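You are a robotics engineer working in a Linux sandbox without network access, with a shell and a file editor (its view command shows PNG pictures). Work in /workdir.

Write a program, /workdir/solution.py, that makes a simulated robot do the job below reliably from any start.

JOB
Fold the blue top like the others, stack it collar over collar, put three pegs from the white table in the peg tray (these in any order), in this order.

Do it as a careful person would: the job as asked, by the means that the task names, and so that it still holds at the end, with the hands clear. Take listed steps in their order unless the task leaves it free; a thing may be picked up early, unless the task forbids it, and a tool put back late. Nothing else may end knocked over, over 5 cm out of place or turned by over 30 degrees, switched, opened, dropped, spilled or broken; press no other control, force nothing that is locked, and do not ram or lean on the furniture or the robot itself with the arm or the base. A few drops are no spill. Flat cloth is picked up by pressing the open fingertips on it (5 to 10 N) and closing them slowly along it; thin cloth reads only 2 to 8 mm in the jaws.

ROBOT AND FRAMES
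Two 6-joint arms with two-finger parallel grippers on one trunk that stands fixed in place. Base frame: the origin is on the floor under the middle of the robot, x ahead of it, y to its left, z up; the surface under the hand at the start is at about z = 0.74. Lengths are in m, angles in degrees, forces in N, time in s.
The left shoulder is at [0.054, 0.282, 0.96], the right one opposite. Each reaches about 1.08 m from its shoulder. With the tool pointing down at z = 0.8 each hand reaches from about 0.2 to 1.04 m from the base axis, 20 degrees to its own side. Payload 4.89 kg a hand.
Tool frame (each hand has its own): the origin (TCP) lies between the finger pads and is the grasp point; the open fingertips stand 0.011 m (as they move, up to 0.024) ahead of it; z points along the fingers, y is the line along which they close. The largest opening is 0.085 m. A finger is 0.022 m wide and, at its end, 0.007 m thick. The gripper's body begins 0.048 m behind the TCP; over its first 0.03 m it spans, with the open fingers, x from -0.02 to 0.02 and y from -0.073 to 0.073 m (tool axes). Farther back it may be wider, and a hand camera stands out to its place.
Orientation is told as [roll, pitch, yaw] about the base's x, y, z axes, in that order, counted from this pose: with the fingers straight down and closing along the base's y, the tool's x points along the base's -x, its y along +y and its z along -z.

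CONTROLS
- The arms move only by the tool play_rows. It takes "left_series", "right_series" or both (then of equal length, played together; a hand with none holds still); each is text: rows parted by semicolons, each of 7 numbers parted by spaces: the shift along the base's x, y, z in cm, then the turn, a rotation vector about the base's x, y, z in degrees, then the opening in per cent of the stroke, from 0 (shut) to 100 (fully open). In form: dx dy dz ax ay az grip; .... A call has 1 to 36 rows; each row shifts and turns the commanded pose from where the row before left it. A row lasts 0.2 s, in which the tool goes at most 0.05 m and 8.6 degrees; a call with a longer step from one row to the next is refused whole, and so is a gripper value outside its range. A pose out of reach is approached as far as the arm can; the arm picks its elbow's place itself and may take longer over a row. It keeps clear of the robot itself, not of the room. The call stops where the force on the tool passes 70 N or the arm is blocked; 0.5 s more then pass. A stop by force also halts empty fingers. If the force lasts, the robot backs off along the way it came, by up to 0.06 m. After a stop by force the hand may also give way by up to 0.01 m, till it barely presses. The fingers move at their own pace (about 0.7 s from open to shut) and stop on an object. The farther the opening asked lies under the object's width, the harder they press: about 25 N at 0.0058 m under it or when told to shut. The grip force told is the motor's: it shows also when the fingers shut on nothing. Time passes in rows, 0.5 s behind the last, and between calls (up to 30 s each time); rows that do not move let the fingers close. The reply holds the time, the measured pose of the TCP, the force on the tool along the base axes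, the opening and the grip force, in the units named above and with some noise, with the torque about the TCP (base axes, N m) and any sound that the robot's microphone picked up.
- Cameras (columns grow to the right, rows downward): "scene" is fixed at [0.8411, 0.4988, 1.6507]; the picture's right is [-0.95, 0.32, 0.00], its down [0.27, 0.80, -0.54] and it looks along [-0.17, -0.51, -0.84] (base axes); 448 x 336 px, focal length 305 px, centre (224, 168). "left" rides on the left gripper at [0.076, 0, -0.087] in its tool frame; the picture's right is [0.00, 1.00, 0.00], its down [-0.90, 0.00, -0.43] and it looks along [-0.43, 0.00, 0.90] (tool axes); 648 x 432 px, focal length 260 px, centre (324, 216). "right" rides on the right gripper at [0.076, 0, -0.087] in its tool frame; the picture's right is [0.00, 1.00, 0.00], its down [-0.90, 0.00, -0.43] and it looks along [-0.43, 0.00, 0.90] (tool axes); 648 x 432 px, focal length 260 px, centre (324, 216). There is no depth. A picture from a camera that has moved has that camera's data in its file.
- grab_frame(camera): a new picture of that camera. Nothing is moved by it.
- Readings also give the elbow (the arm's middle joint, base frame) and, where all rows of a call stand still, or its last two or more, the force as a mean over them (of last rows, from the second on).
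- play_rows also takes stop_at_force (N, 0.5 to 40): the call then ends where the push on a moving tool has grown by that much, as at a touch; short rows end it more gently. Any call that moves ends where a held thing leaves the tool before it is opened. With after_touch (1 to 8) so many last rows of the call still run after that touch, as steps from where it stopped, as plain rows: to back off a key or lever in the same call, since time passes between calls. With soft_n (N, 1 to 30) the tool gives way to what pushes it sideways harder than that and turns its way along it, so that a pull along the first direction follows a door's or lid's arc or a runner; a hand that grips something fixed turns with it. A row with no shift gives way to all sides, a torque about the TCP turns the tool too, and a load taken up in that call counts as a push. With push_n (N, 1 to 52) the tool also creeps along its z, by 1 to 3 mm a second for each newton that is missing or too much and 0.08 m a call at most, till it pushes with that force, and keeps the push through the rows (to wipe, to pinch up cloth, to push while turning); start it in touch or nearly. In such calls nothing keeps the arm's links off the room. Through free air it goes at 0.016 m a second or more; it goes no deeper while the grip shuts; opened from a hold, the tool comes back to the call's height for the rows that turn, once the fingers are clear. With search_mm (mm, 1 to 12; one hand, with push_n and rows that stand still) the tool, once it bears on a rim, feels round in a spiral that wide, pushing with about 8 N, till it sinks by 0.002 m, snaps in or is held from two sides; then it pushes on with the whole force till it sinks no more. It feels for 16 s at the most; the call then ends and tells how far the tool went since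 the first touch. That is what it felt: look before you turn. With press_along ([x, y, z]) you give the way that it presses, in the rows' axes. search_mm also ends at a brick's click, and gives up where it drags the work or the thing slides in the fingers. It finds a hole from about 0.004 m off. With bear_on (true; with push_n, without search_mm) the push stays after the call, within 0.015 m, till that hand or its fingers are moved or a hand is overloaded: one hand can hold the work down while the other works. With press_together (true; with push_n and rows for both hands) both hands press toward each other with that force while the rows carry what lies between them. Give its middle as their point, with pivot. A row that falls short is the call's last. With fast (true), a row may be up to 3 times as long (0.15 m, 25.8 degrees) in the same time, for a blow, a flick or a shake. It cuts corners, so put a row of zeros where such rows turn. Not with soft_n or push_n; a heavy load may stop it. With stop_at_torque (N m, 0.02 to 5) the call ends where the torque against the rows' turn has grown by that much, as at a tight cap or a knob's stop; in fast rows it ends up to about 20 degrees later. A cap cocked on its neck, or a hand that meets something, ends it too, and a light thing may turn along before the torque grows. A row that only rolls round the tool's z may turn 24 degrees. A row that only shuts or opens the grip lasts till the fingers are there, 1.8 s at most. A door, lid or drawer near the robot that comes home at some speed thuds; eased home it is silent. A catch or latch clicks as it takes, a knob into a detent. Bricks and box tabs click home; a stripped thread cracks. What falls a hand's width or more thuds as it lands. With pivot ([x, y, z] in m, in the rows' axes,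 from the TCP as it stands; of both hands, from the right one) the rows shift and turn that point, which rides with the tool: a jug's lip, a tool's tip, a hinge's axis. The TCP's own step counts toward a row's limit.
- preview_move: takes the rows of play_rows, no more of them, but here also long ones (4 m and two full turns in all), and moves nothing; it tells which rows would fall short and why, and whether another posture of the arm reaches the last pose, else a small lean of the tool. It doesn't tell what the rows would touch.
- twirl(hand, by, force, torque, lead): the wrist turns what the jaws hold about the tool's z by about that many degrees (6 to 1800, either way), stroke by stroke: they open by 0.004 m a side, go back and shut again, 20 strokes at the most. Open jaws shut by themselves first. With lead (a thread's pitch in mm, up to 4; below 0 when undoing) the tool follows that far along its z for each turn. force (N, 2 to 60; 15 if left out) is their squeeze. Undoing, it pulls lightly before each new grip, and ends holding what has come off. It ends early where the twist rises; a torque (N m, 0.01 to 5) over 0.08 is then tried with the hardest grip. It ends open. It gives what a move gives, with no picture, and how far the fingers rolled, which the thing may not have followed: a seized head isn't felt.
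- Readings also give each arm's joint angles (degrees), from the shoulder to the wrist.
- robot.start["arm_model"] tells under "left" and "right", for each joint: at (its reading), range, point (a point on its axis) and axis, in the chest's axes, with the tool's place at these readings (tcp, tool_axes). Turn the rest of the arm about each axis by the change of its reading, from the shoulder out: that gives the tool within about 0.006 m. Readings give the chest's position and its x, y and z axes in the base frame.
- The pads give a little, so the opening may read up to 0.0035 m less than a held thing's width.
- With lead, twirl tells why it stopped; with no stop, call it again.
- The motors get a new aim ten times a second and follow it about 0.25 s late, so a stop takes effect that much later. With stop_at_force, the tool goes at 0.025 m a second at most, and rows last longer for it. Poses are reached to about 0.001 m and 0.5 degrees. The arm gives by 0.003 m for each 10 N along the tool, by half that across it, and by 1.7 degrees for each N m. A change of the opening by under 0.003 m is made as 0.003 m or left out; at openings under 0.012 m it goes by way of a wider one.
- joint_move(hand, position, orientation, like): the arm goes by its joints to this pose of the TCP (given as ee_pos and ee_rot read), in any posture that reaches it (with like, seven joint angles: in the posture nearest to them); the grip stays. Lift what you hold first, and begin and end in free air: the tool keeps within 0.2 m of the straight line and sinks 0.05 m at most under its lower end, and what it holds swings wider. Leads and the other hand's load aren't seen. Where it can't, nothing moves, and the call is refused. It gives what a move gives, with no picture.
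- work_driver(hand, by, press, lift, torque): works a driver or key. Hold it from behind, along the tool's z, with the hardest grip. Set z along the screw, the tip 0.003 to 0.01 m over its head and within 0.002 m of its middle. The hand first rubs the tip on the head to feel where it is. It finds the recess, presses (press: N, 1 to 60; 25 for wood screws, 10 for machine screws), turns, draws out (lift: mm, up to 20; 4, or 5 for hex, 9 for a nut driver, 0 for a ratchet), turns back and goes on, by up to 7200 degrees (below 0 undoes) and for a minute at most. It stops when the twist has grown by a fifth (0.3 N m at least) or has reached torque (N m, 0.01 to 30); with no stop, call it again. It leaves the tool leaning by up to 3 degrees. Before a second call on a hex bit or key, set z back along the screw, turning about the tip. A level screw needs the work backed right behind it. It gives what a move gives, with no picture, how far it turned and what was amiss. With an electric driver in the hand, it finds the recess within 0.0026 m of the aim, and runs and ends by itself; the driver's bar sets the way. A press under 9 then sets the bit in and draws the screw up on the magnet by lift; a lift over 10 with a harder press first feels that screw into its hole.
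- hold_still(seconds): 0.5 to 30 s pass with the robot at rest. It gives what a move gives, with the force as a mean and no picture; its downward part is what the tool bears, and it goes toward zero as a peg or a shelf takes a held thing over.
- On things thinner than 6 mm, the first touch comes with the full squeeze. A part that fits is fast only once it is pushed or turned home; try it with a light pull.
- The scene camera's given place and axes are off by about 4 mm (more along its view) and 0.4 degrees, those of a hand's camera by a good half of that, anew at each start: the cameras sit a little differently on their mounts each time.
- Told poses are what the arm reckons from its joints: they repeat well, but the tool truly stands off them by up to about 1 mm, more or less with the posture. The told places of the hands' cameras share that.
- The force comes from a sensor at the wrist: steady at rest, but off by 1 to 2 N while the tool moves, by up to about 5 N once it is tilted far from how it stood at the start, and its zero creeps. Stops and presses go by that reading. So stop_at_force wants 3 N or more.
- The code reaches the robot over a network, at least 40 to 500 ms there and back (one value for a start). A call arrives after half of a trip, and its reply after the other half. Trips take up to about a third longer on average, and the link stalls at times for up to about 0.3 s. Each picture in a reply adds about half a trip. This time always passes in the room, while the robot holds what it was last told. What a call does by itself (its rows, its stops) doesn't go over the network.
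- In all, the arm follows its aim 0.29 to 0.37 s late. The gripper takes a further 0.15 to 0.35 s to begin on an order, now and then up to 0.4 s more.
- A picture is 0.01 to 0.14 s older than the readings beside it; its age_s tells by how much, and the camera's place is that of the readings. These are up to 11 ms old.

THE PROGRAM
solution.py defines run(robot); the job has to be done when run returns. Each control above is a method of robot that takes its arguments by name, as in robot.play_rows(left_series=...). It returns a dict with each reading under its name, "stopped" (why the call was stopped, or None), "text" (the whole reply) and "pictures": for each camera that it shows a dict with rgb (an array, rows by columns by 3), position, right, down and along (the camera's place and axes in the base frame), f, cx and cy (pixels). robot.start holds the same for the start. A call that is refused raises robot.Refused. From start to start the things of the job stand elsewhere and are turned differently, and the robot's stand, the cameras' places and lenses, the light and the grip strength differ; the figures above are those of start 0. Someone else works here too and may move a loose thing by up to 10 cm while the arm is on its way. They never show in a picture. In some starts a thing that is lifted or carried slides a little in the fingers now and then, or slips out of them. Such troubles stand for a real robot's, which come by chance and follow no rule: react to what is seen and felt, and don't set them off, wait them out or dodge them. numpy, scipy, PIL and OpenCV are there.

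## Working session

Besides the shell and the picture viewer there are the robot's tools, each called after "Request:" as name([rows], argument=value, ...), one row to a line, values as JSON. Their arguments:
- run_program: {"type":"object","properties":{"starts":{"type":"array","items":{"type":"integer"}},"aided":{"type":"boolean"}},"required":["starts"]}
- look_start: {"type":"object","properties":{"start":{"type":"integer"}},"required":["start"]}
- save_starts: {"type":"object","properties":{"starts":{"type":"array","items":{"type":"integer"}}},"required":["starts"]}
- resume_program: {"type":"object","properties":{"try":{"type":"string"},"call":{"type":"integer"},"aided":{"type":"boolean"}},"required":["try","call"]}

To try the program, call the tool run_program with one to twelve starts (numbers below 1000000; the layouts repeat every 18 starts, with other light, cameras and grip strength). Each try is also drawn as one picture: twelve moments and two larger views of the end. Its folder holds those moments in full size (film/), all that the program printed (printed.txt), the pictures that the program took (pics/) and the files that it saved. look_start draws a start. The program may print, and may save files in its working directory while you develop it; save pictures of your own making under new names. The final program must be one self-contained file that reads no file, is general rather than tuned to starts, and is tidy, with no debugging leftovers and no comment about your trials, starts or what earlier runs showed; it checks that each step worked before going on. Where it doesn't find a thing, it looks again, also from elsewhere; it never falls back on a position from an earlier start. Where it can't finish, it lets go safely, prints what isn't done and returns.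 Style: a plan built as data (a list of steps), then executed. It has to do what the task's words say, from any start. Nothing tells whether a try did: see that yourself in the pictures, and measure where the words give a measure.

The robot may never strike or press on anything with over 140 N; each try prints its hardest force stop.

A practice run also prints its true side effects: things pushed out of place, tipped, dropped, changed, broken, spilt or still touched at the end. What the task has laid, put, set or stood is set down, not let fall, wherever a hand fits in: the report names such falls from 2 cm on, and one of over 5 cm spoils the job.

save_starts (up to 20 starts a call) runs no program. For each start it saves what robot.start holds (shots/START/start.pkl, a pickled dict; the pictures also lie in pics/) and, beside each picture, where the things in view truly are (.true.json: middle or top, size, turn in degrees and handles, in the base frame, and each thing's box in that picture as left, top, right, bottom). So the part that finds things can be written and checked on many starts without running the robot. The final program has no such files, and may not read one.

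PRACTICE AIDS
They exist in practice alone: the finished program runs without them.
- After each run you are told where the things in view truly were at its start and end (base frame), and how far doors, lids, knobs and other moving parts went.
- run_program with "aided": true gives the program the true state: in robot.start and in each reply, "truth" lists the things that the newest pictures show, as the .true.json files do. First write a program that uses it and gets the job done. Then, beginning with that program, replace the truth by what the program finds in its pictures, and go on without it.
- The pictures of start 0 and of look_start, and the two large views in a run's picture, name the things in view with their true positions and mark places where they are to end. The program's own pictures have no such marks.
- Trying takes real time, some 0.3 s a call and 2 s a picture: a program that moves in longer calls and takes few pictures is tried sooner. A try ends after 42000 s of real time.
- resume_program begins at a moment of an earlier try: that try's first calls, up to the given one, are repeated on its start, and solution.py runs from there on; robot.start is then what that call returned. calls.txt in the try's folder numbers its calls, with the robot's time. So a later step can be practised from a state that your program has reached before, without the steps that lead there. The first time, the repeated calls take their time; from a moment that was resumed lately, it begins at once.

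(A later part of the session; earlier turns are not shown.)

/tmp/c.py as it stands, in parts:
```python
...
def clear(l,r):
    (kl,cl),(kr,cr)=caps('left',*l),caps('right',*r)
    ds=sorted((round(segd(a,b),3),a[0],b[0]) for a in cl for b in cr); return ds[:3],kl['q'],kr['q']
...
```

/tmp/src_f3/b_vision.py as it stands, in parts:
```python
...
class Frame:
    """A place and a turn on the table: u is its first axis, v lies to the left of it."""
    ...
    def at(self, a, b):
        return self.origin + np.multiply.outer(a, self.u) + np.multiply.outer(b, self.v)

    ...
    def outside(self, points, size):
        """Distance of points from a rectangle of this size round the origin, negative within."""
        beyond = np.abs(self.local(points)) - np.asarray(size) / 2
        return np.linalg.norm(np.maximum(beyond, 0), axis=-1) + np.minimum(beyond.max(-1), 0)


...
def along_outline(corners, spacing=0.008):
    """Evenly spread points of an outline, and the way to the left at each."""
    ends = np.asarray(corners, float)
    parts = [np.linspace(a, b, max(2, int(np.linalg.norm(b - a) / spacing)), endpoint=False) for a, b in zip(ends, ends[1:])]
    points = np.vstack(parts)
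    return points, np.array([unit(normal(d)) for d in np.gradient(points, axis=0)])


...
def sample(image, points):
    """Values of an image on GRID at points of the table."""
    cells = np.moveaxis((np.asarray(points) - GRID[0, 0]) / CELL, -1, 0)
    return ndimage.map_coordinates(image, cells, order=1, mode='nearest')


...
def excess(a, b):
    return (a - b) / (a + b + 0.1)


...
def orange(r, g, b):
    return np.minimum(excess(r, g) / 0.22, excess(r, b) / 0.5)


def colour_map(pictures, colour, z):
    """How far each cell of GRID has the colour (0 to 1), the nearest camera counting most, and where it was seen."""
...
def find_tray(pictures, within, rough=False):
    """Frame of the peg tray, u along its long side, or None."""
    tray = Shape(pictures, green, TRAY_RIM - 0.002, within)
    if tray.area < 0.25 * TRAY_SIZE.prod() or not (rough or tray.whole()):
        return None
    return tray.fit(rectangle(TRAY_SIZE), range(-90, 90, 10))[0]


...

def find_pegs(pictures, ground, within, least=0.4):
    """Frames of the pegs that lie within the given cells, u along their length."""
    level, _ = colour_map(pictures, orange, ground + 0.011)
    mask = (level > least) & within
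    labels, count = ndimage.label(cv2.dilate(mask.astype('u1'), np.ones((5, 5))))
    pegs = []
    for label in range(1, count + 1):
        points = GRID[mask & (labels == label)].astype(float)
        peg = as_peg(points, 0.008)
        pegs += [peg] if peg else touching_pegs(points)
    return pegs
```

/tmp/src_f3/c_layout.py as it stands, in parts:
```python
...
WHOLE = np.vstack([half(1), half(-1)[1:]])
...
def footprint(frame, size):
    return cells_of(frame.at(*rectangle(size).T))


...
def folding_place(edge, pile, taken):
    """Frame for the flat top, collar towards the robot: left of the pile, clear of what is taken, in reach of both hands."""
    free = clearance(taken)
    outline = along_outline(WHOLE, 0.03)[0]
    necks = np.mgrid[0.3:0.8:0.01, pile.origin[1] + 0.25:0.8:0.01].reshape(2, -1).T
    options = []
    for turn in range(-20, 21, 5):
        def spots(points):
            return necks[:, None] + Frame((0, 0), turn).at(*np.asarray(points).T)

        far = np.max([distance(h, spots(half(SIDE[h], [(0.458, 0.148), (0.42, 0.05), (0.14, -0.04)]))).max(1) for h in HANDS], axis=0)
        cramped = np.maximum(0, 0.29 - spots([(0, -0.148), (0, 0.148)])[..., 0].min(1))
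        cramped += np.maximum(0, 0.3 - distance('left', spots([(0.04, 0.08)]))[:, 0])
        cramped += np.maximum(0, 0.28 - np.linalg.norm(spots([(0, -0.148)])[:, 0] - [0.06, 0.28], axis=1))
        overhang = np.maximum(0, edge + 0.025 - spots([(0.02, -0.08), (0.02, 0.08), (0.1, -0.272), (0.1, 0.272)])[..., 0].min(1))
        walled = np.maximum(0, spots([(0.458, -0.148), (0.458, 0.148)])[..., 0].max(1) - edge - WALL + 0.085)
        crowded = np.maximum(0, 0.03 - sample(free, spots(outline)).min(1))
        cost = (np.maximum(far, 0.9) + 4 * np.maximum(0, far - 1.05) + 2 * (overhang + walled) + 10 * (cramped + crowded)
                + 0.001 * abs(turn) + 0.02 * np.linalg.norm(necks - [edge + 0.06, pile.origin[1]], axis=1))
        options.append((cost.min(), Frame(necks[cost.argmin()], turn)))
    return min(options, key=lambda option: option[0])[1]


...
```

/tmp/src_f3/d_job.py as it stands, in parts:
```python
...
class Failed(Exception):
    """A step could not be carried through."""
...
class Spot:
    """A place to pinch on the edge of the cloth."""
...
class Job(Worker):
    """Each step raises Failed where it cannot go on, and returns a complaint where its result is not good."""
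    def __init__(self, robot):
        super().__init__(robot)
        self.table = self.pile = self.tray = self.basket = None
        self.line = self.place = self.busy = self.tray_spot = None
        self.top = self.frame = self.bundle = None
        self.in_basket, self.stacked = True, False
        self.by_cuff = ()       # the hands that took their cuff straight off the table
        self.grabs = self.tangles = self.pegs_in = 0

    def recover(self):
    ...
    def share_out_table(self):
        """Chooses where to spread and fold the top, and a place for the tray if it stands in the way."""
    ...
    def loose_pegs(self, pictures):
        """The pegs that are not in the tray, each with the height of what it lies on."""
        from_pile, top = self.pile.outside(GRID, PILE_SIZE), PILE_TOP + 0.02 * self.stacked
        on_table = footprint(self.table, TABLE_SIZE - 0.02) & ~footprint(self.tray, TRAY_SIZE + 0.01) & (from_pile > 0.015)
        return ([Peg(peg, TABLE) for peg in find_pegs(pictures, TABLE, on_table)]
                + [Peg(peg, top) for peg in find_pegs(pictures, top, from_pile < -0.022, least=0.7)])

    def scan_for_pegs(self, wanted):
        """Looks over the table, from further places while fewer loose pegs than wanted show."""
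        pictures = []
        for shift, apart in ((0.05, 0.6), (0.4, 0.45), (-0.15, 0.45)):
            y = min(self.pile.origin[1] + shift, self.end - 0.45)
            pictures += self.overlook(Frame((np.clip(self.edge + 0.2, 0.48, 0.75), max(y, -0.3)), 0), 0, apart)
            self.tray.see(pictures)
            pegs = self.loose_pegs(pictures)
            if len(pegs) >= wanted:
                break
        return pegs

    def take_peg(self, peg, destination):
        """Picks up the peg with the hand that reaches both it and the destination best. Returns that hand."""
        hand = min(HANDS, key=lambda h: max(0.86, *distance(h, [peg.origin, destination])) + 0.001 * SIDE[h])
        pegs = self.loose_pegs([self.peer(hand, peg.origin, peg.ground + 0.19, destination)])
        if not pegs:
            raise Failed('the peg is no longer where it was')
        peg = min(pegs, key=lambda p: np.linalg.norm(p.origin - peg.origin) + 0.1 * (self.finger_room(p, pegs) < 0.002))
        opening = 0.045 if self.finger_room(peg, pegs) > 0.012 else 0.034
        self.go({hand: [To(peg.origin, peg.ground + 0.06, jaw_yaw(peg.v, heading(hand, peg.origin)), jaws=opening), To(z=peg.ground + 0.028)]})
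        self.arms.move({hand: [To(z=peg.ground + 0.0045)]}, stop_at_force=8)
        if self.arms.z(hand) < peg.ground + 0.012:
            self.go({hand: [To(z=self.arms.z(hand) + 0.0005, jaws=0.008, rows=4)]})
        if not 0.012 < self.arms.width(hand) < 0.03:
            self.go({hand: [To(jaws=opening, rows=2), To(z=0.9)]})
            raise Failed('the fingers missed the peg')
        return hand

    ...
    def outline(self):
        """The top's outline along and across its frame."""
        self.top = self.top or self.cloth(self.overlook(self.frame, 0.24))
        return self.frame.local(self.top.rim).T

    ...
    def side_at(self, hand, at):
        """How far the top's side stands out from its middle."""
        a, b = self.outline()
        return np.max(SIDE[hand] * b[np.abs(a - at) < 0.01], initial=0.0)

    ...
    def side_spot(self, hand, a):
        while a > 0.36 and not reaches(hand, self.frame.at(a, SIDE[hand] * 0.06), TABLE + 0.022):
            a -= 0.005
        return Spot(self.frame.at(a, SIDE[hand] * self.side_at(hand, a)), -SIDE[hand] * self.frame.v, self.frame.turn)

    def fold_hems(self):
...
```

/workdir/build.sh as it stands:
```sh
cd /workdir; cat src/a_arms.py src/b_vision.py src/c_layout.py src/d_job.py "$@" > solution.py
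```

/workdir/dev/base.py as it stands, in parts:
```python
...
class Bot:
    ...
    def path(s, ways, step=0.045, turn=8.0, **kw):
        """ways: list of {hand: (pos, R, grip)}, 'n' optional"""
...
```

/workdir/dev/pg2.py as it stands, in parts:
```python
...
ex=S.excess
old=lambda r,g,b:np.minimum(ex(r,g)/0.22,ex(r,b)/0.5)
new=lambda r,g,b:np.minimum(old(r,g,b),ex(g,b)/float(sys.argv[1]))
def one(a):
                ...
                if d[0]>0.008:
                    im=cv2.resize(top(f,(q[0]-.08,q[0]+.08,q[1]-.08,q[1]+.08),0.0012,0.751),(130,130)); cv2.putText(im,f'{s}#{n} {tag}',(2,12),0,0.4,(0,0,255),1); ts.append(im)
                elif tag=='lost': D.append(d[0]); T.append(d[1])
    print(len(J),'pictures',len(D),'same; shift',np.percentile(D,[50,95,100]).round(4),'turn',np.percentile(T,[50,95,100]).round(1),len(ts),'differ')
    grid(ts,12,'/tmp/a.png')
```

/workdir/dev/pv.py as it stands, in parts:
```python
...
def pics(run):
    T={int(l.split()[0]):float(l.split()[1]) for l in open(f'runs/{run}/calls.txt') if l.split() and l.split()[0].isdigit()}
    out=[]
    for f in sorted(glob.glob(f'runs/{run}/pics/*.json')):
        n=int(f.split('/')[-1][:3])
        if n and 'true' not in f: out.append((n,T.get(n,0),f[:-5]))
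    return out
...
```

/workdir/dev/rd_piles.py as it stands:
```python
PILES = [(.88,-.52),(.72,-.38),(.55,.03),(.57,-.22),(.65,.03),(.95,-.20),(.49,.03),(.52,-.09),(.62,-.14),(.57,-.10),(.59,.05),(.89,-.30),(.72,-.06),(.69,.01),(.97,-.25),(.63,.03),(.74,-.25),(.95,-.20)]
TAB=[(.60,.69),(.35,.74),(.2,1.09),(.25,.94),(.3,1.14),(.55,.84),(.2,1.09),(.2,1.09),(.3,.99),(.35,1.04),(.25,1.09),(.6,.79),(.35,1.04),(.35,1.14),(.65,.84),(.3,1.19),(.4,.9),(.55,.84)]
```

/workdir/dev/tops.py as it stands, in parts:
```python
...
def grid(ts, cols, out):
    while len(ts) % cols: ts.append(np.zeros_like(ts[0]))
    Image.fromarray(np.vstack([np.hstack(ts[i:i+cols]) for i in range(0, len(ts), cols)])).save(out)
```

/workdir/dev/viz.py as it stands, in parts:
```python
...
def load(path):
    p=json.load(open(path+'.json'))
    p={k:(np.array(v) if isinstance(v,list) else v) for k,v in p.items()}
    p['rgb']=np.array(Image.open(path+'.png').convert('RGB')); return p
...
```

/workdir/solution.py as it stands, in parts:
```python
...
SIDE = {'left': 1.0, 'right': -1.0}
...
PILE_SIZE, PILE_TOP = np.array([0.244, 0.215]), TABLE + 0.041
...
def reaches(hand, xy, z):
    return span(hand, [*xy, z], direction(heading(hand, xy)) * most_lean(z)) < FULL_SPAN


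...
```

View /tmp/a.png

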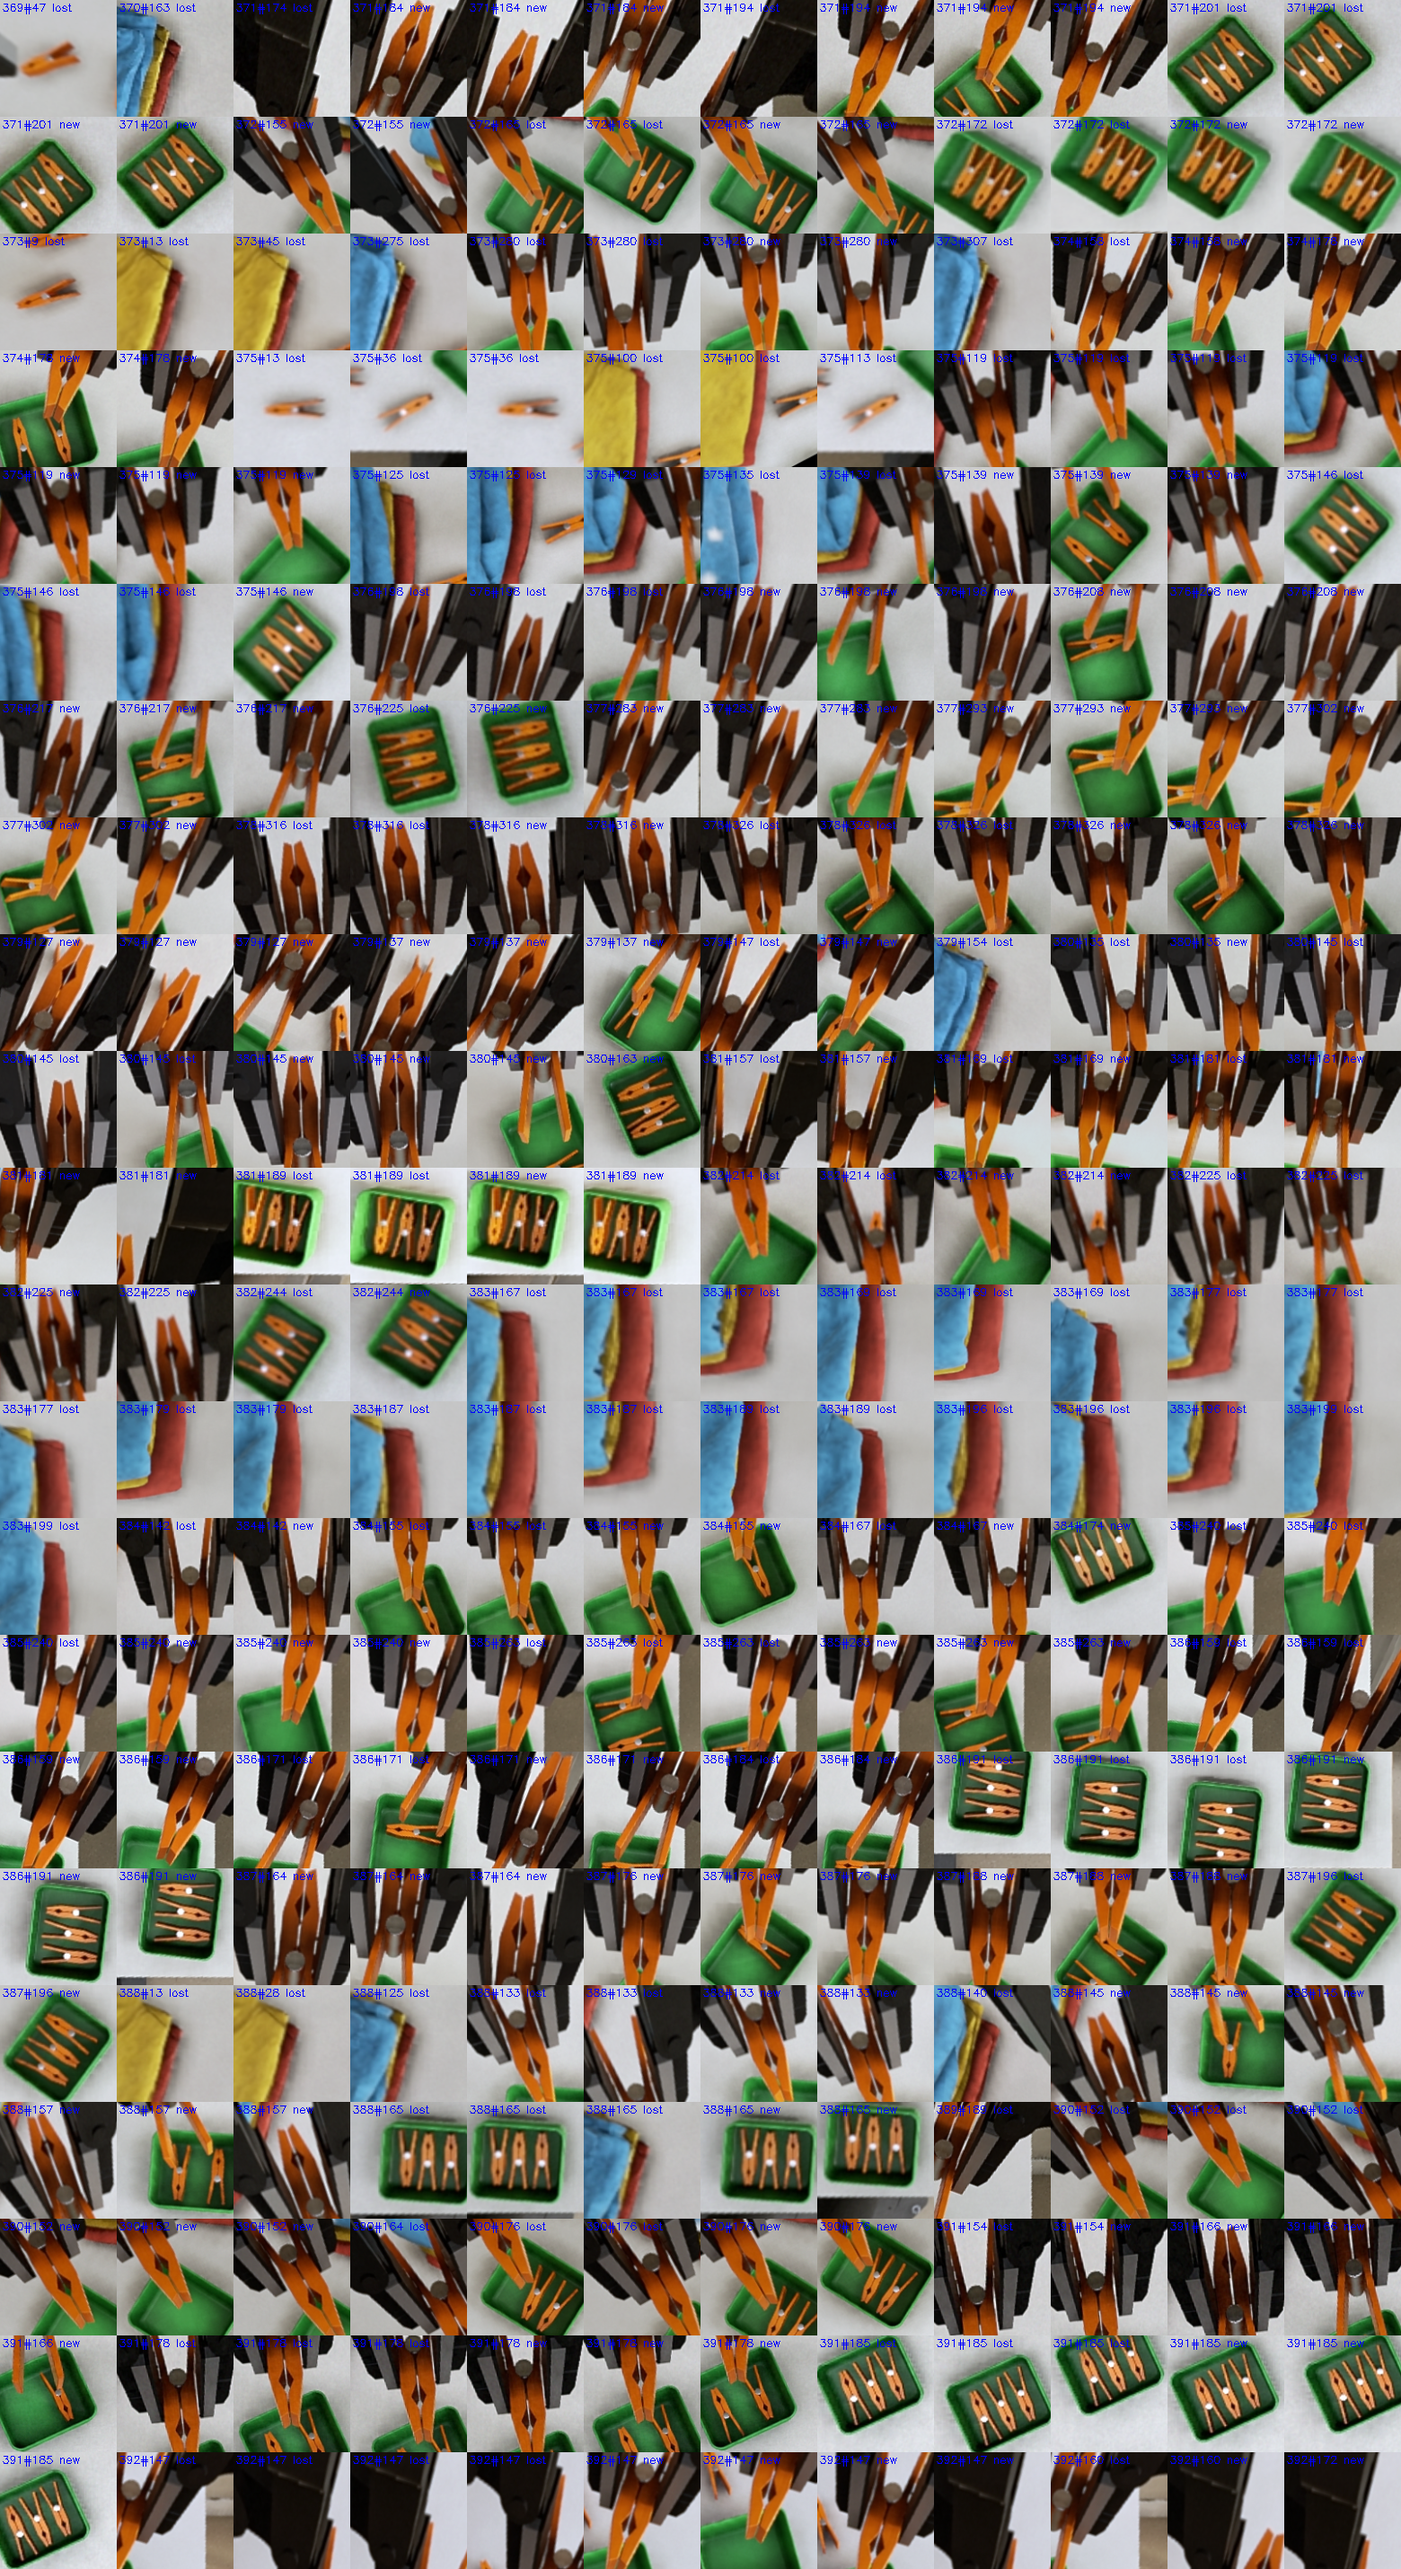

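```bash
cd /workdir; python3 - <<'E'
s=open('dev/pg2.py').read()
s=s.replace("np.minimum(old(r,g,b),ex(g,b)/float(sys.argv[1]))","np.minimum(old(r,g,b),10*ex(g,b)-4*ex(r,g))")
s=s.replace("    out=[]\n","    tray=S.find_tray([p],True,True)\n    if tray: within=within&~S.footprint(tray,S.TRAY_SIZE+0.01)\n    if p['position'][2]<1.1 and p['position'][2]>1.04: return s,n,f,([],[])\n    out=[]\n")
s=s.replace("ts.append(im)","ts.append(cv2.resize(im,(100,100)))").replace("grid(ts,12","grid(ts[:90],15")
open('dev/pg2.py','w').write(s)
E
time python3 dev/pg2.py
```

```text
326 pictures 275 same; shift [0.0004 0.0013 0.0038] turn [0.3 2.  5.2] 36 differ
real	1m8.363s
user	1m49.217s
sys	0m9.409s
```

View /tmp/a.png

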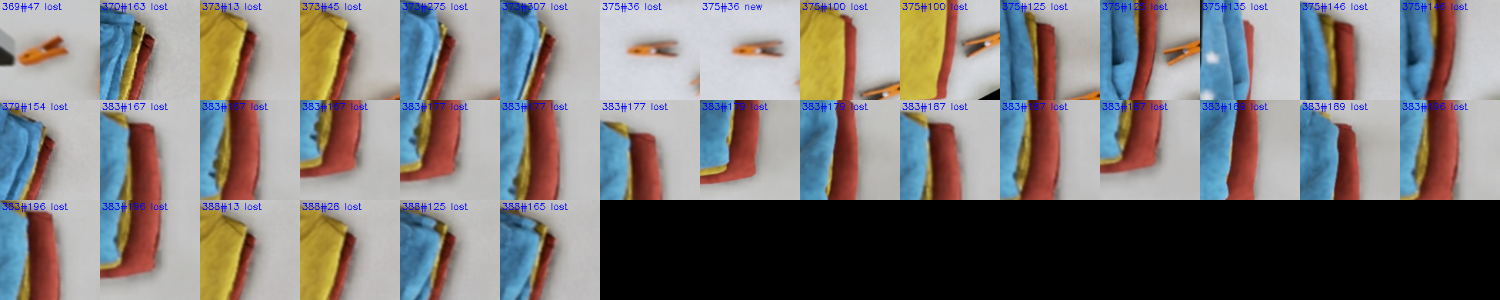

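```bash
cd /workdir; cp -r src /tmp/src_f3_run022; python3 - <<'E'
def sub(path, old, new):
    s=open(path).read(); assert s.count(old)==1,(path,old[:60],s.count(old)); open(path,'w').write(s.replace(old,new))
V,L,J='src/b_vision.py','src/c_layout.py','src/d_job.py'
sub(V,"    return np.minimum(excess(r, g) / 0.22, excess(r, b) / 0.5)\n","    not_red = 10 * excess(g, b) - 4 * excess(r, g)\n    return np.min([excess(r, g) / 0.22, excess(r, b) / 0.5, not_red], axis=0)\n")
E
sh build.sh; cat > dev/pg3.py <<'E'
import sys; sys.path.insert(0,'/workdir/dev'); sys.path.insert(0,'/workdir')
from pv import *
import solution as S
from scipy import ndimage
from multiprocessing import Pool
from rd_piles import PILES, TAB
A=lambda f:{k:(np.array(v) if k in('position','right','down','along') else v) for k,v in load(f).items()}
def one(d):
    s=int(d.split('start')[1]); P=pics(d[5:]); e,end=TAB[s%18]; pairs=[(P[k][2],P[k+1][2]) for k in range(4,len(P)-1) if P[k+1][0]==P[k][0]+1]
    out=[]
    for pr in(pairs[0],pairs[-2]):
        Ps=[A(f) for f in pr]; tray=S.find_tray(Ps,True,True)
        within=S.footprint(S.Frame(np.array([e,end])+S.TABLE_SIZE*[.5,-.5],0),S.TABLE_SIZE-0.02)&(S.Frame(PILES[s%18],0).outside(S.GRID,S.PILE_SIZE)>0.015)
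        if tray: within&=~S.footprint(tray,S.TRAY_SIZE+0.01)
        level,_=S.colour_map(Ps,S.orange,0.751)
        for least in(0.4,0.3):
            mask=(level>least)&within; labels,c=ndimage.label(cv2.dilate(mask.astype('u1'),np.ones((5,5))))
            out.append(sorted([int((mask&(labels==l)).sum()) for l in range(1,c+1)])[::-1][:4]); out.append(len(S.find_pegs(Ps,S.TABLE,within,least)))
    return s,out
with Pool(2) as p:
    for s,o in p.map(one,sorted(glob.glob('runs/02[02]_start*'))): print(s,*o)
E
python3 dev/pg3.py
```

```text
369 [389, 309, 275] 3 [440, 355, 317] 3 [881] 2 [981] 2
370 [465, 244, 208] 3 [498, 278, 253] 3 [463] 1 [493] 1
371 [376, 244, 209] 3 [411, 294, 265] 3 [355, 284, 264] 3 [392, 317, 306] 3
372 [321, 197, 85, 15] 2 [360, 251, 167] 3 [297, 252, 222] 3 [336, 299, 266] 3
373 [368, 329, 315, 12] 3 [409, 384, 358, 12] 3 [409, 376, 267, 3] 3 [456, 415, 321, 5] 3
374 [352, 303, 266] 3 [383, 337, 304] 3 [409, 209, 164] 3 [437, 260, 195, 17] 3
375 [290, 272, 152, 2] 3 [325, 317, 195] 3 [303, 185, 166] 3 [338, 231, 204] 3
376 [316, 273, 204] 3 [349, 318, 242] 3 [243, 198, 191] 3 [266, 242, 229] 3
377 [386, 340, 173] 3 [430, 371, 228] 3 [339, 336, 251] 3 [374, 365, 284] 3
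378 [448, 253, 241] 3 [500, 294, 281, 49] 3 [366, 252, 233] 3 [389, 305, 272, 67] 3
379 [395, 272, 270, 21] 3 [435, 324, 317, 23] 3 [376, 295, 265, 4] 3 [411, 334, 310, 5] 3
380 [301, 260, 164] 2 [334, 299, 183] 2 [332, 87] 2 [374, 104] 2
381 [302, 298, 254] 3 [367, 342, 299] 3 [321, 261, 242] 3 [371, 318, 292] 3
382 [309, 304, 228] 3 [335, 332, 267] 3 [361, 306, 244] 3 [393, 330, 266] 3
383 [378, 341, 320] 3 [438, 392, 362] 3 [396, 381] 2 [446, 439] 2
384 [376, 271, 235] 3 [419, 322, 279] 3 [382, 270, 268] 3 [428, 318, 316, 13] 3
385 [300, 248, 188] 3 [338, 283, 238] 3 [436, 333, 244] 3 [468, 369, 280] 3
386 [342, 267, 180] 3 [376, 287, 209] 3 [343, 307, 208] 3 [372, 343, 253] 3
387 [351, 275, 235] 3 [389, 309, 269] 3 [433, 388, 294] 3 [461, 419, 337] 3
388 [394, 251, 240, 12] 3 [435, 286, 271, 15] 3 [397, 230, 208, 9] 3 [433, 269, 243, 10] 3
389 [339, 237, 212] 3 [370, 270, 263] 3 [382, 290, 245] 3 [422, 321, 297] 3
390 [355, 319, 253] 3 [391, 356, 297] 3 [342, 303, 241] 3 [393, 339, 275] 3
391 [246, 225, 201] 3 [271, 250, 221] 3 [227, 224, 221, 16] 3 [678, 255, 252, 244] 3
392 [383, 279, 261] 3 [413, 311, 279, 4] 3 [411, 301, 292] 3 [458, 334, 313, 2] 3
```

```bash
cd /workdir; python3 - <<'E'
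def sub(path, old, new):
    s=open(path).read(); assert s.count(old)==1,(path,old[:60],s.count(old)); open(path,'w').write(s.replace(old,new))
V,L,J='src/b_vision.py','src/c_layout.py','src/d_job.py'
sub(V,"def find_pegs(pictures, ground, within, least=0.4):","def find_pegs(pictures, ground, within, least=0.35):")
sub(J,"        self.by_cuff = ()       # the hands that took their cuff straight off the table\n","        self.by_cuff = ()       # the hands that took their cuff straight off the table\n        self.no_pegs = []       # places at which a closer look showed no peg\n")
sub(J,"            pegs = self.loose_pegs(pictures)\n            if len(pegs) >= wanted:\n                break\n        return pegs\n",
"""            pegs = [p for p in self.loose_pegs(pictures) if all(np.linalg.norm(p.origin - place) > 0.03 for place in self.no_pegs)]
            if len(pegs) >= wanted:
                return pegs
        self.no_pegs.clear()
        return pegs
""")
sub(J,"""        if not pegs:
            raise Failed('the peg is no longer where it was')
""","""        if not pegs:
            self.no_pegs.append(peg.origin)
            raise Failed('the peg is no longer where it was')
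""")
sub(L,"""        crowded = np.maximum(0, 0.03 - sample(free, spots(outline)).min(1))
""","""        crowded = np.maximum(0, room - sample(free, spots(outline))).max(1)
""")
sub(L,"""    outline = along_outline(WHOLE, 0.03)[0]
""","""    outline = along_outline(WHOLE, 0.03)[0]
    room = np.where(outline[:, 0] > 0.36, 0.046, 0.03)      # the fingers stand beside the hem
""")
sub(J,"""        return Spot(self.frame.at(a, SIDE[hand] * self.side_at(hand, a)), -SIDE[hand] * self.frame.v, self.frame.turn)
""","""        edge, inward = self.frame.at(a, SIDE[hand] * self.side_at(hand, a)), -SIDE[hand] * self.frame.v
        cramped = np.clip(0.04 - self.pile.outside(edge, PILE_SIZE), 0, 0.012)      # keeps the outer finger off the pile
        return Spot(edge + inward * cramped, inward, self.frame.turn)
""")
E
sh build.sh; cat > dev/pl.py <<'E'
import sys,re,glob,ast,importlib.util; sys.path.insert(0,'/workdir')
import numpy as np, solution as N
sp=importlib.util.spec_from_file_location('old','/workdir/runs/022_start383/solution.py'); O=importlib.util.module_from_spec(sp); sys.modules['old']=O; sp.loader.exec_module(O)
seen={}
for f in sorted(glob.glob('runs/0[12]*/log.txt'))[::-1]:
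    for l in open(f):
        if l.startswith('LAYOUT'):
            k=int(l.split()[1]); g=lambda key:ast.literal_eval(re.search(key+r' (\(\[.*?\], [-\d.]+\)|\[.*?\])',l).group(1))
            seen.setdefault(k,[]).append((g('edge'),g('pile'),g('tray')))
for k in sorted(seen):
  for (e,end),p,t in seen[k][:3 if k in(5,14) else 1]:
    out=[]
    for S in(O,N):
        J=S.Job.__new__(S.Job); J.edge,J.end=e,end; J.pile,J.tray=S.Frame(*p),S.Frame(*t); J.tray_spot=None; J.table=S.Frame(np.array([e,end])+S.TABLE_SIZE*[.5,-.5],0); J.share_out_table()
        pl=J.place; a=0.438
        while a>0.36 and not S.reaches('right',pl.at(a,-0.06),0.762): a-=0.005
        out.append('%s %3d gap %.3f a %.3f'%(pl.origin.round(3),pl.turn,J.pile.outside(pl.at(a,-0.17),S.PILE_SIZE),a))
    print(k,e,' -> '.join(out) if out[0]!=out[1] else 'same '+out[0])
E
python3 dev/pl.py
```

```text
0 0.6 same [0.61  0.001]   0 gap 0.234 a 0.438
1 0.348 same [ 0.39  -0.021]   0 gap 0.110 a 0.438
2 0.2 same [0.38  0.469] -15 gap 0.108 a 0.438
3 0.25 same [0.31  0.182]   0 gap 0.130 a 0.438
4 0.3 [0.37  0.426] -10 gap 0.052 a 0.438 -> [0.37  0.436] -10 gap 0.062 a 0.438
5 0.546 [0.55  0.115]   0 gap 0.042 a 0.438 -> [0.55  0.135]   0 gap 0.062 a 0.438
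5 0.552 [0.56  0.111]   0 gap 0.042 a 0.438 -> [0.56  0.131]   0 gap 0.062 a 0.438
5 0.55 [0.56  0.116]   0 gap 0.041 a 0.438 -> [0.56  0.136]   0 gap 0.061 a 0.438
6 0.204 same [0.38 0.47] -15 gap 0.156 a 0.438
7 0.198 same [0.36  0.359] -10 gap 0.165 a 0.438
8 0.302 same [0.32  0.251]  -5 gap 0.075 a 0.438
9 0.35 same [0.39  0.349] -20 gap 0.065 a 0.438
10 0.248 same [0.38  0.493] -20 gap 0.072 a 0.438
11 0.596 same [0.6   0.098]  -5 gap 0.084 a 0.438
12 0.352 [0.38  0.361] -15 gap 0.042 a 0.438 -> [0.38  0.381] -15 gap 0.062 a 0.438
13 0.35 [0.38  0.424] -15 gap 0.050 a 0.438 -> [0.37  0.404] -10 gap 0.067 a 0.438
14 0.646 [0.59  0.075]   0 gap 0.044 a 0.438 -> [0.58  0.095]   0 gap 0.065 a 0.438
14 0.644 [0.59  0.079]   0 gap 0.042 a 0.438 -> [0.58  0.099]   0 gap 0.063 a 0.438
14 0.644 [0.59  0.079]   0 gap 0.045 a 0.438 -> [0.58  0.099]   0 gap 0.066 a 0.438
15 0.298 [0.38  0.455] -15 gap 0.041 a 0.438 -> [0.38  0.475] -15 gap 0.061 a 0.438
16 0.396 same [0.4   0.105]   0 gap 0.070 a 0.438
17 0.548 [0.57  0.193] -10 gap 0.041 a 0.438 -> [0.55  0.143]   0 gap 0.067 a 0.438
```

```bash
cd /workdir; sed -i 's/> 0.36, 0.046, 0.03)      #/> 0.36, 0.04, 0.03)       #/' src/c_layout.py; sh build.sh; python3 dev/pl.py | grep -- '->'; cat > dev/hg.py <<'E'
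import sys; sys.path.insert(0,'/workdir/dev'); sys.path.insert(0,'/workdir')
import glob,re,ast,numpy as np, solution as S
for f in sorted(glob.glob('runs/01[5-9]_*/log.txt')+glob.glob('runs/021_*/log.txt')):
    L=open(f).read().split('\n'); s=int(f.split('start')[1].split('/')[0]); out=[]
    for i,l in enumerate(L):
        if l.startswith('LAYOUT'): pile=S.Frame(*ast.literal_eval(re.search(r'pile (\(\[.*?\], [-\d.]+\))',l).group(1)))
        if l=='STEP fold_hems' and L[i+1].startswith('   mv') and L[i-1].startswith('DONE lay_by_hem'):
            m=re.search(r'\| r (\[[^\]]*\])',L[i+1])
            if not m: continue
            p=ast.literal_eval(m.group(1)); gap=pile.outside(np.array(p[:2]),S.PILE_SIZE)-0.031
            T=[[(c,y) for c,y in ast.literal_eval(x[x.rindex('[(['):]) if c[2]<0.76] for x in (next(x for x in L[i::-1] if x.startswith('   see')),next(x for x in L[i:] if x.startswith('   see'))) if x.endswith(')]')]
            mv=np.linalg.norm(np.subtract(T[0][0][0],T[1][0][0])) if len(T)==2 and T[0] and T[1] else -1
            if gap<0.06: print('%.3f'%gap,'moved %.3f'%mv,f[5:-8],'L',s%18,'lean',p[4:])
E
python3 dev/hg.py | sort
```

```text
5 0.546 [0.55  0.115]   0 gap 0.042 a 0.438 -> [0.55  0.125]   0 gap 0.052 a 0.438
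5 0.552 [0.56  0.111]   0 gap 0.042 a 0.438 -> [0.56  0.121]   0 gap 0.052 a 0.438
5 0.55 [0.56  0.116]   0 gap 0.041 a 0.438 -> [0.56  0.126]   0 gap 0.051 a 0.438
12 0.352 [0.38  0.361] -15 gap 0.042 a 0.438 -> [0.38  0.371] -15 gap 0.052 a 0.438
13 0.35 [0.38  0.424] -15 gap 0.050 a 0.438 -> [0.37  0.404] -10 gap 0.067 a 0.438
14 0.646 [0.59  0.075]   0 gap 0.044 a 0.438 -> [0.58  0.085]   0 gap 0.055 a 0.438
14 0.644 [0.59  0.079]   0 gap 0.042 a 0.438 -> [0.58  0.089]   0 gap 0.053 a 0.438
14 0.644 [0.59  0.079]   0 gap 0.045 a 0.438 -> [0.58  0.089]   0 gap 0.056 a 0.438
15 0.298 [0.38  0.455] -15 gap 0.041 a 0.438 -> [0.38  0.465] -15 gap 0.051 a 0.438
17 0.548 [0.57  0.193] -10 gap 0.041 a 0.438 -> [0.55  0.143]   0 gap 0.067 a 0.438
0.010 moved -1.000 016_start50 L 14 lean [36.0, -1.0]
0.014 moved -1.000 019_start320 L 14 lean [32.0, 1.0]
0.017 moved -1.000 018_start257 L 5 lean [30.0, -1.0]
0.021 moved -1.000 015_start35 L 17 lean [25.0, -6.0]
0.021 moved -1.000 016_start41 L 5 lean [28.0, -0.0]
0.021 moved -1.000 019_start320 L 14 lean [34.0, -0.0]
0.023 moved -1.000 017_start68 L 14 lean [34.0, 0.0]
0.024 moved -1.000 015_start23 L 5 lean [37.0, -1.0]
0.026 moved -1.000 017_start53 L 17 lean [21.0, -4.0]
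0.031 moved -1.000 015_start32 L 14 lean [37.0, 0.0]
0.033 moved -1.000 019_start285 L 15 lean [12.0, -3.0]
0.033 moved 0.000 016_start20 L 2 lean [0.0, -0.0]
0.033 moved 0.000 017_start51 L 15 lean [9.0, -3.0]
0.034 moved -1.000 017_start59 L 5 lean [23.0, -1.0]
0.035 moved -1.000 015_start22 L 4 lean [7.0, -1.0]
0.035 moved -1.000 015_start33 L 15 lean [0.0, -0.0]
0.035 moved -1.000 018_start257 L 5 lean [27.0, -0.0]
0.035 moved -1.000 019_start275 L 5 lean [25.0, -0.0]
0.035 moved -1.000 019_start302 L 14 lean [33.0, 0.0]
0.036 moved -1.000 017_start48 L 12 lean [0.0, -0.0]
0.036 moved -1.000 018_start266 L 14 lean [31.0, -1.0]
0.038 moved -1.000 019_start275 L 5 lean [24.0, -1.0]
0.038 moved -1.000 019_start284 L 14 lean [32.0, -1.0]
0.040 moved -1.000 019_start302 L 14 lean [33.0, -0.0]
0.041 moved -1.000 019_start283 L 13 lean [5.0, -1.0]
0.042 moved -1.000 015_start30 L 12 lean [0.0, -0.0]
0.044 moved -1.000 018_start265 L 13 lean [3.0, -1.0]
0.045 moved -1.000 019_start274 L 4 lean [14.0, -3.0]
0.046 moved -1.000 016_start31 L 13 lean [6.0, -2.0]
0.048 moved -1.000 016_start27 L 9 lean [0.0, -0.0]
0.052 moved -1.000 018_start261 L 9 lean [0.0, -0.0]
0.055 moved -1.000 016_start40 L 4 lean [4.0, -1.0]
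0.056 moved -1.000 021_start297 L 9 lean [0.0, -0.0]
```

```bash
cd /workdir; sed -i 's/np.clip(0.04 - self.pile.outside(edge, PILE_SIZE), 0, 0.012)      #/np.clip(0.036 - self.pile.outside(edge, PILE_SIZE), 0, 0.012)     #/' src/d_job.py; sed -i 's/far - 1.05)/far - 1.055)/' src/c_layout.py; sh build.sh; python3 dev/pl.py | grep -E -- '->|^(0|11|14) '; cp -r src /tmp/src_f4; sh build.sh dev/harness.py dev/fake.py dev/mk.py; (timeout 500 python3 dev/m2.py 5 17 13 0 > /tmp/m_a.txt 2>&1 &  timeout 500 python3 dev/m2.py 14 15 12 11 > /tmp/m_b.txt 2>&1; wait); sh build.sh; cat /tmp/m_a.txt /tmp/m_b.txt | grep -v "^Beginning\|too little" | cut -c1-200
```

```text
0 0.6 same [0.61  0.001]   0 gap 0.234 a 0.438
5 0.546 [0.55  0.115]   0 gap 0.042 a 0.438 -> [0.55  0.125]   0 gap 0.052 a 0.438
5 0.552 [0.56  0.111]   0 gap 0.042 a 0.438 -> [0.56  0.121]   0 gap 0.052 a 0.438
5 0.55 [0.56  0.116]   0 gap 0.041 a 0.438 -> [0.56  0.126]   0 gap 0.051 a 0.438
11 0.596 same [0.6   0.098]  -5 gap 0.084 a 0.438
12 0.352 [0.38  0.361] -15 gap 0.042 a 0.438 -> [0.38  0.371] -15 gap 0.052 a 0.438
13 0.35 [0.38  0.424] -15 gap 0.050 a 0.438 -> [0.37  0.404] -10 gap 0.067 a 0.438
14 0.646 [0.59  0.075]   0 gap 0.044 a 0.438 -> [0.59  0.085]   0 gap 0.054 a 0.438
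14 0.644 [0.59  0.079]   0 gap 0.042 a 0.438 -> [0.59  0.089]   0 gap 0.052 a 0.438
14 0.644 [0.59  0.079]   0 gap 0.045 a 0.438 -> [0.59  0.089]   0 gap 0.055 a 0.438
15 0.298 [0.38  0.455] -15 gap 0.041 a 0.438 -> [0.38  0.465] -15 gap 0.051 a 0.438
17 0.548 [0.57  0.193] -10 gap 0.041 a 0.438 -> [0.55  0.143]   0 gap 0.067 a 0.438
5 t 325 pics 41
   LAYOUT 5 [] edge [0.55, 0.84] pile ([0.948, -0.205], 2.0) tray ([0.752, -0.551], 62.2) place ([0.56, 0.125], 0.0) line ([0.58, 0.122], 0.0) spot None
Trace Traceback (most recent call last):
  File "/workdir/solution.py", line 1693, in run
    try: _run(robot)
         ~~~~^^^^^^^
  File "/workdir/solution.py", line 1619, in run
    complaint, failed = attempt(job, step)
                        ~~~~~~~^^^^^^^^^^^
  File "/workdir/solution.py", line 1688, in attempt
    c, failed = _attempt(job, Step(step.name, logged, step.tries))
                ~~~~~~~~^^^^^^^^^^^^^^^^^^^^^^^^^^^^^^^^^^^^^^^^^^
  File "/workdir/solution.py", line 1600, in attempt
    complaint, failed = step.action(job), False
                        ~~~~~~~~~~~^^^^^
  File "/workdir/solution.py", line 1680, in logged
    c = step.action(job)
  File "/workdir/solution.py", line 1143, in take_cuffs
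    self.top = self.see_top()
               ~~~~~~~~~~~~^^
  File "/workdir/solution.py", line 1131, in see_top
    return self.cloth(pictures)
           ~~~~~~~~~~^^^^^^^^^^
  File "/workdir/solution.py", line 1726, in fake_cloth
    return fake_shape(P)
                      ^
UnboundLocalError: cannot access local variable 'P' where it is not associated with a value

17 t 423 pics 54
   LAYOUT 17 [] edge [0.55, 0.84] pile ([0.95, -0.195], -10.1) tray ([0.74, -0.513], 14.7) place ([0.56, 0.145], 0.0) line ([0.58, 0.15], 0.0) spot None
Trace Traceback (most recent call last):
  File "/workdir/solution.py", line 1693, in run
    try: _run(robot)
         ~~~~^^^^^^^
  File "/workdir/solution.py", line 1619, in run
    complaint, failed = attempt(job, step)
                        ~~~~~~~^^^^^^^^^^^
  File "/workdir/solution.py", line 1688, in attempt
    c, failed = _attempt(job, Step(step.name, logged, step.tries))
                ~~~~~~~~^^^^^^^^^^^^^^^^^^^^^^^^^^^^^^^^^^^^^^^^^^
  File "/workdir/solution.py", line 1600, in attempt
    complaint, failed = step.action(job), False
                        ~~~~~~~~~~~^^^^^
  File "/workdir/solution.py", line 1680, in logged
    c = step.action(job)
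  File "/workdir/solution.py", line 1143, in take_cuffs
    self.top = self.see_top()
               ~~~~~~~~~~~~^^
  File "/workdir/solution.py", line 1131, in see_top
    return self.cloth(pictures)
           ~~~~~~~~~~^^^^^^^^^^
  File "/workdir/solution.py", line 1726, in fake_cloth
    return fake_shape(P)
                      ^
UnboundLocalError: cannot access local variable 'P' where it is not associated with a value

13 t 450 pics 54
   LAYOUT 13 [] edge [0.35, 1.14] pile ([0.692, 0.007], -17.0) tray ([0.521, -0.231], -65.4) place ([0.37, 0.407], -10.0) line ([0.38, 0.364], 0.0) spot None
Trace Traceback (most recent call last):
  File "/workdir/solution.py", line 1693, in run
    try: _run(robot)
         ~~~~^^^^^^^
  File "/workdir/solution.py", line 1619, in run
    complaint, failed = attempt(job, step)
                        ~~~~~~~^^^^^^^^^^^
  File "/workdir/solution.py", line 1688, in attempt
    c, failed = _attempt(job, Step(step.name, logged, step.tries))
                ~~~~~~~~^^^^^^^^^^^^^^^^^^^^^^^^^^^^^^^^^^^^^^^^^^
  File "/workdir/solution.py", line 1600, in attempt
    complaint, failed = step.action(job), False
                        ~~~~~~~~~~~^^^^^
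  File "/workdir/solution.py", line 1680, in logged
    c = step.action(job)
  File "/workdir/solution.py", line 1143, in take_cuffs
    self.top = self.see_top()
               ~~~~~~~~~~~~^^
  File "/workdir/solution.py", line 1131, in see_top
    return self.cloth(pictures)
           ~~~~~~~~~~^^^^^^^^^^
  File "/workdir/solution.py", line 1726, in fake_cloth
    return fake_shape(P)
                      ^
UnboundLocalError: cannot access local variable 'P' where it is not associated with a value

0 t 451 pics 56
   LAYOUT 0 [] edge [0.6, 0.69] pile ([0.88, -0.52], -0.0) tray ([0.789, -0.216], 38.3) place ([0.61, -0.0], 0.0) line ([0.63, 0.0], 0.0) spot [ 0.67799997 -0.34999999]
Trace Traceback (most recent call last):
  File "/workdir/solution.py", line 1693, in run
    try: _run(robot)
         ~~~~^^^^^^^
  File "/workdir/solution.py", line 1619, in run
    complaint, failed = attempt(job, step)
                        ~~~~~~~^^^^^^^^^^^
  File "/workdir/solution.py", line 1688, in attempt
    c, failed = _attempt(job, Step(step.name, logged, step.tries))
                ~~~~~~~~^^^^^^^^^^^^^^^^^^^^^^^^^^^^^^^^^^^^^^^^^^
  File "/workdir/solution.py", line 1600, in attempt
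    complaint, failed = step.action(job), False
                        ~~~~~~~~~~~^^^^^
  File "/workdir/solution.py", line 1680, in logged
    c = step.action(job)
  File "/workdir/solution.py", line 1143, in take_cuffs
    self.top = self.see_top()
               ~~~~~~~~~~~~^^
  File "/workdir/solution.py", line 1131, in see_top
    return self.cloth(pictures)
           ~~~~~~~~~~^^^^^^^^^^
  File "/workdir/solution.py", line 1726, in fake_cloth
    return fake_shape(P)
                      ^
UnboundLocalError: cannot access local variable 'P' where it is not associated with a value

14 t 338 pics 43
   LAYOUT 14 [] edge [0.65, 0.84] pile ([0.973, -0.248], 8.0) tray ([0.739, -0.497], -74.0) place ([0.59, 0.092], 0.0) line ([0.68, 0.094], 0.0) spot None
Trace Traceback (most recent call last):
  File "/workdir/solution.py", line 1693, in run
    try: _run(robot)
         ~~~~^^^^^^^
  File "/workdir/solution.py", line 1619, in run
    complaint, failed = attempt(job, step)
                        ~~~~~~~^^^^^^^^^^^
  File "/workdir/solution.py", line 1688, in attempt
    c, failed = _attempt(job, Step(step.name, logged, step.tries))
                ~~~~~~~~^^^^^^^^^^^^^^^^^^^^^^^^^^^^^^^^^^^^^^^^^^
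  File "/workdir/solution.py", line 1600, in attempt
    complaint, failed = step.action(job), False
                        ~~~~~~~~~~~^^^^^
  File "/workdir/solution.py", line 1680, in logged
    c = step.action(job)
  File "/workdir/solution.py", line 1143, in take_cuffs
    self.top = self.see_top()
               ~~~~~~~~~~~~^^
  File "/workdir/solution.py", line 1131, in see_top
    return self.cloth(pictures)
           ~~~~~~~~~~^^^^^^^^^^
  File "/workdir/solution.py", line 1726, in fake_cloth
    return fake_shape(P)
                      ^
UnboundLocalError: cannot access local variable 'P' where it is not associated with a value

15 t 432 pics 56
   LAYOUT 15 [] edge [0.3, 1.19] pile ([0.627, 0.034], -0.9) tray ([0.447, -0.194], -42.9) place ([0.39, 0.464], -15.0) line ([0.35, 0.362], 0.0) spot None
Trace Traceback (most recent call last):
  File "/workdir/solution.py", line 1693, in run
    try: _run(robot)
         ~~~~^^^^^^^
  File "/workdir/solution.py", line 1619, in run
    complaint, failed = attempt(job, step)
                        ~~~~~~~^^^^^^^^^^^
  File "/workdir/solution.py", line 1688, in attempt
    c, failed = _attempt(job, Step(step.name, logged, step.tries))
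                ~~~~~~~~^^^^^^^^^^^^^^^^^^^^^^^^^^^^^^^^^^^^^^^^^^
  File "/workdir/solution.py", line 1600, in attempt
    complaint, failed = step.action(job), False
                        ~~~~~~~~~~~^^^^^
  File "/workdir/solution.py", line 1680, in logged
    c = step.action(job)
  File "/workdir/solution.py", line 1143, in take_cuffs
    self.top = self.see_top()
               ~~~~~~~~~~~~^^
  File "/workdir/solution.py", line 1131, in see_top
    return self.cloth(pictures)
           ~~~~~~~~~~^^^^^^^^^^
  File "/workdir/solution.py", line 1726, in fake_cloth
    return fake_shape(P)
                      ^
UnboundLocalError: cannot access local variable 'P' where it is not associated with a value

12 t 416 pics 52
   LAYOUT 12 [] edge [0.35, 1.04] pile ([0.718, -0.057], -13.0) tray ([0.455, -0.045], 58.5) place ([0.38, 0.373], -15.0) line ([0.38, 0.312], 0.0) spot None
Trace Traceback (most recent call last):
  File "/workdir/solution.py", line 1693, in run
    try: _run(robot)
         ~~~~^^^^^^^
  File "/workdir/solution.py", line 1619, in run
    complaint, failed = attempt(job, step)
                        ~~~~~~~^^^^^^^^^^^
  File "/workdir/solution.py", line 1688, in attempt
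    c, failed = _attempt(job, Step(step.name, logged, step.tries))
                ~~~~~~~~^^^^^^^^^^^^^^^^^^^^^^^^^^^^^^^^^^^^^^^^^^
  File "/workdir/solution.py", line 1600, in attempt
    complaint, failed = step.action(job), False
                        ~~~~~~~~~~~^^^^^
  File "/workdir/solution.py", line 1680, in logged
    c = step.action(job)
  File "/workdir/solution.py", line 1143, in take_cuffs
    self.top = self.see_top()
               ~~~~~~~~~~~~^^
  File "/workdir/solution.py", line 1131, in see_top
    return self.cloth(pictures)
           ~~~~~~~~~~^^^^^^^^^^
  File "/workdir/solution.py", line 1726, in fake_cloth
    return fake_shape(P)
                      ^
UnboundLocalError: cannot access local variable 'P' where it is not associated with a value

11 t 444 pics 55
   LAYOUT 11 [] edge [0.6, 0.79] pile ([0.887, -0.299], 1.0) tray ([0.74, -0.529], -50.4) place ([0.6, 0.101], -5.0) line ([0.63, 0.028], 0.0) spot None
Trace Traceback (most recent call last):
  File "/workdir/solution.py", line 1693, in run
    try: _run(robot)
         ~~~~^^^^^^^
  File "/workdir/solution.py", line 1619, in run
    complaint, failed = attempt(job, step)
                        ~~~~~~~^^^^^^^^^^^
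  File "/workdir/solution.py", line 1688, in attempt
    c, failed = _attempt(job, Step(step.name, logged, step.tries))
                ~~~~~~~~^^^^^^^^^^^^^^^^^^^^^^^^^^^^^^^^^^^^^^^^^^
  File "/workdir/solution.py", line 1600, in attempt
    complaint, failed = step.action(job), False
                        ~~~~~~~~~~~^^^^^
  File "/workdir/solution.py", line 1680, in logged
    c = step.action(job)
  File "/workdir/solution.py", line 1143, in take_cuffs
    self.top = self.see_top()
               ~~~~~~~~~~~~^^
  File "/workdir/solution.py", line 1131, in see_top
    return self.cloth(pictures)
           ~~~~~~~~~~^^^^^^^^^^
  File "/workdir/solution.py", line 1726, in fake_cloth
    return fake_shape(P)
                      ^
UnboundLocalError: cannot access local variable 'P' where it is not associated with a value
```

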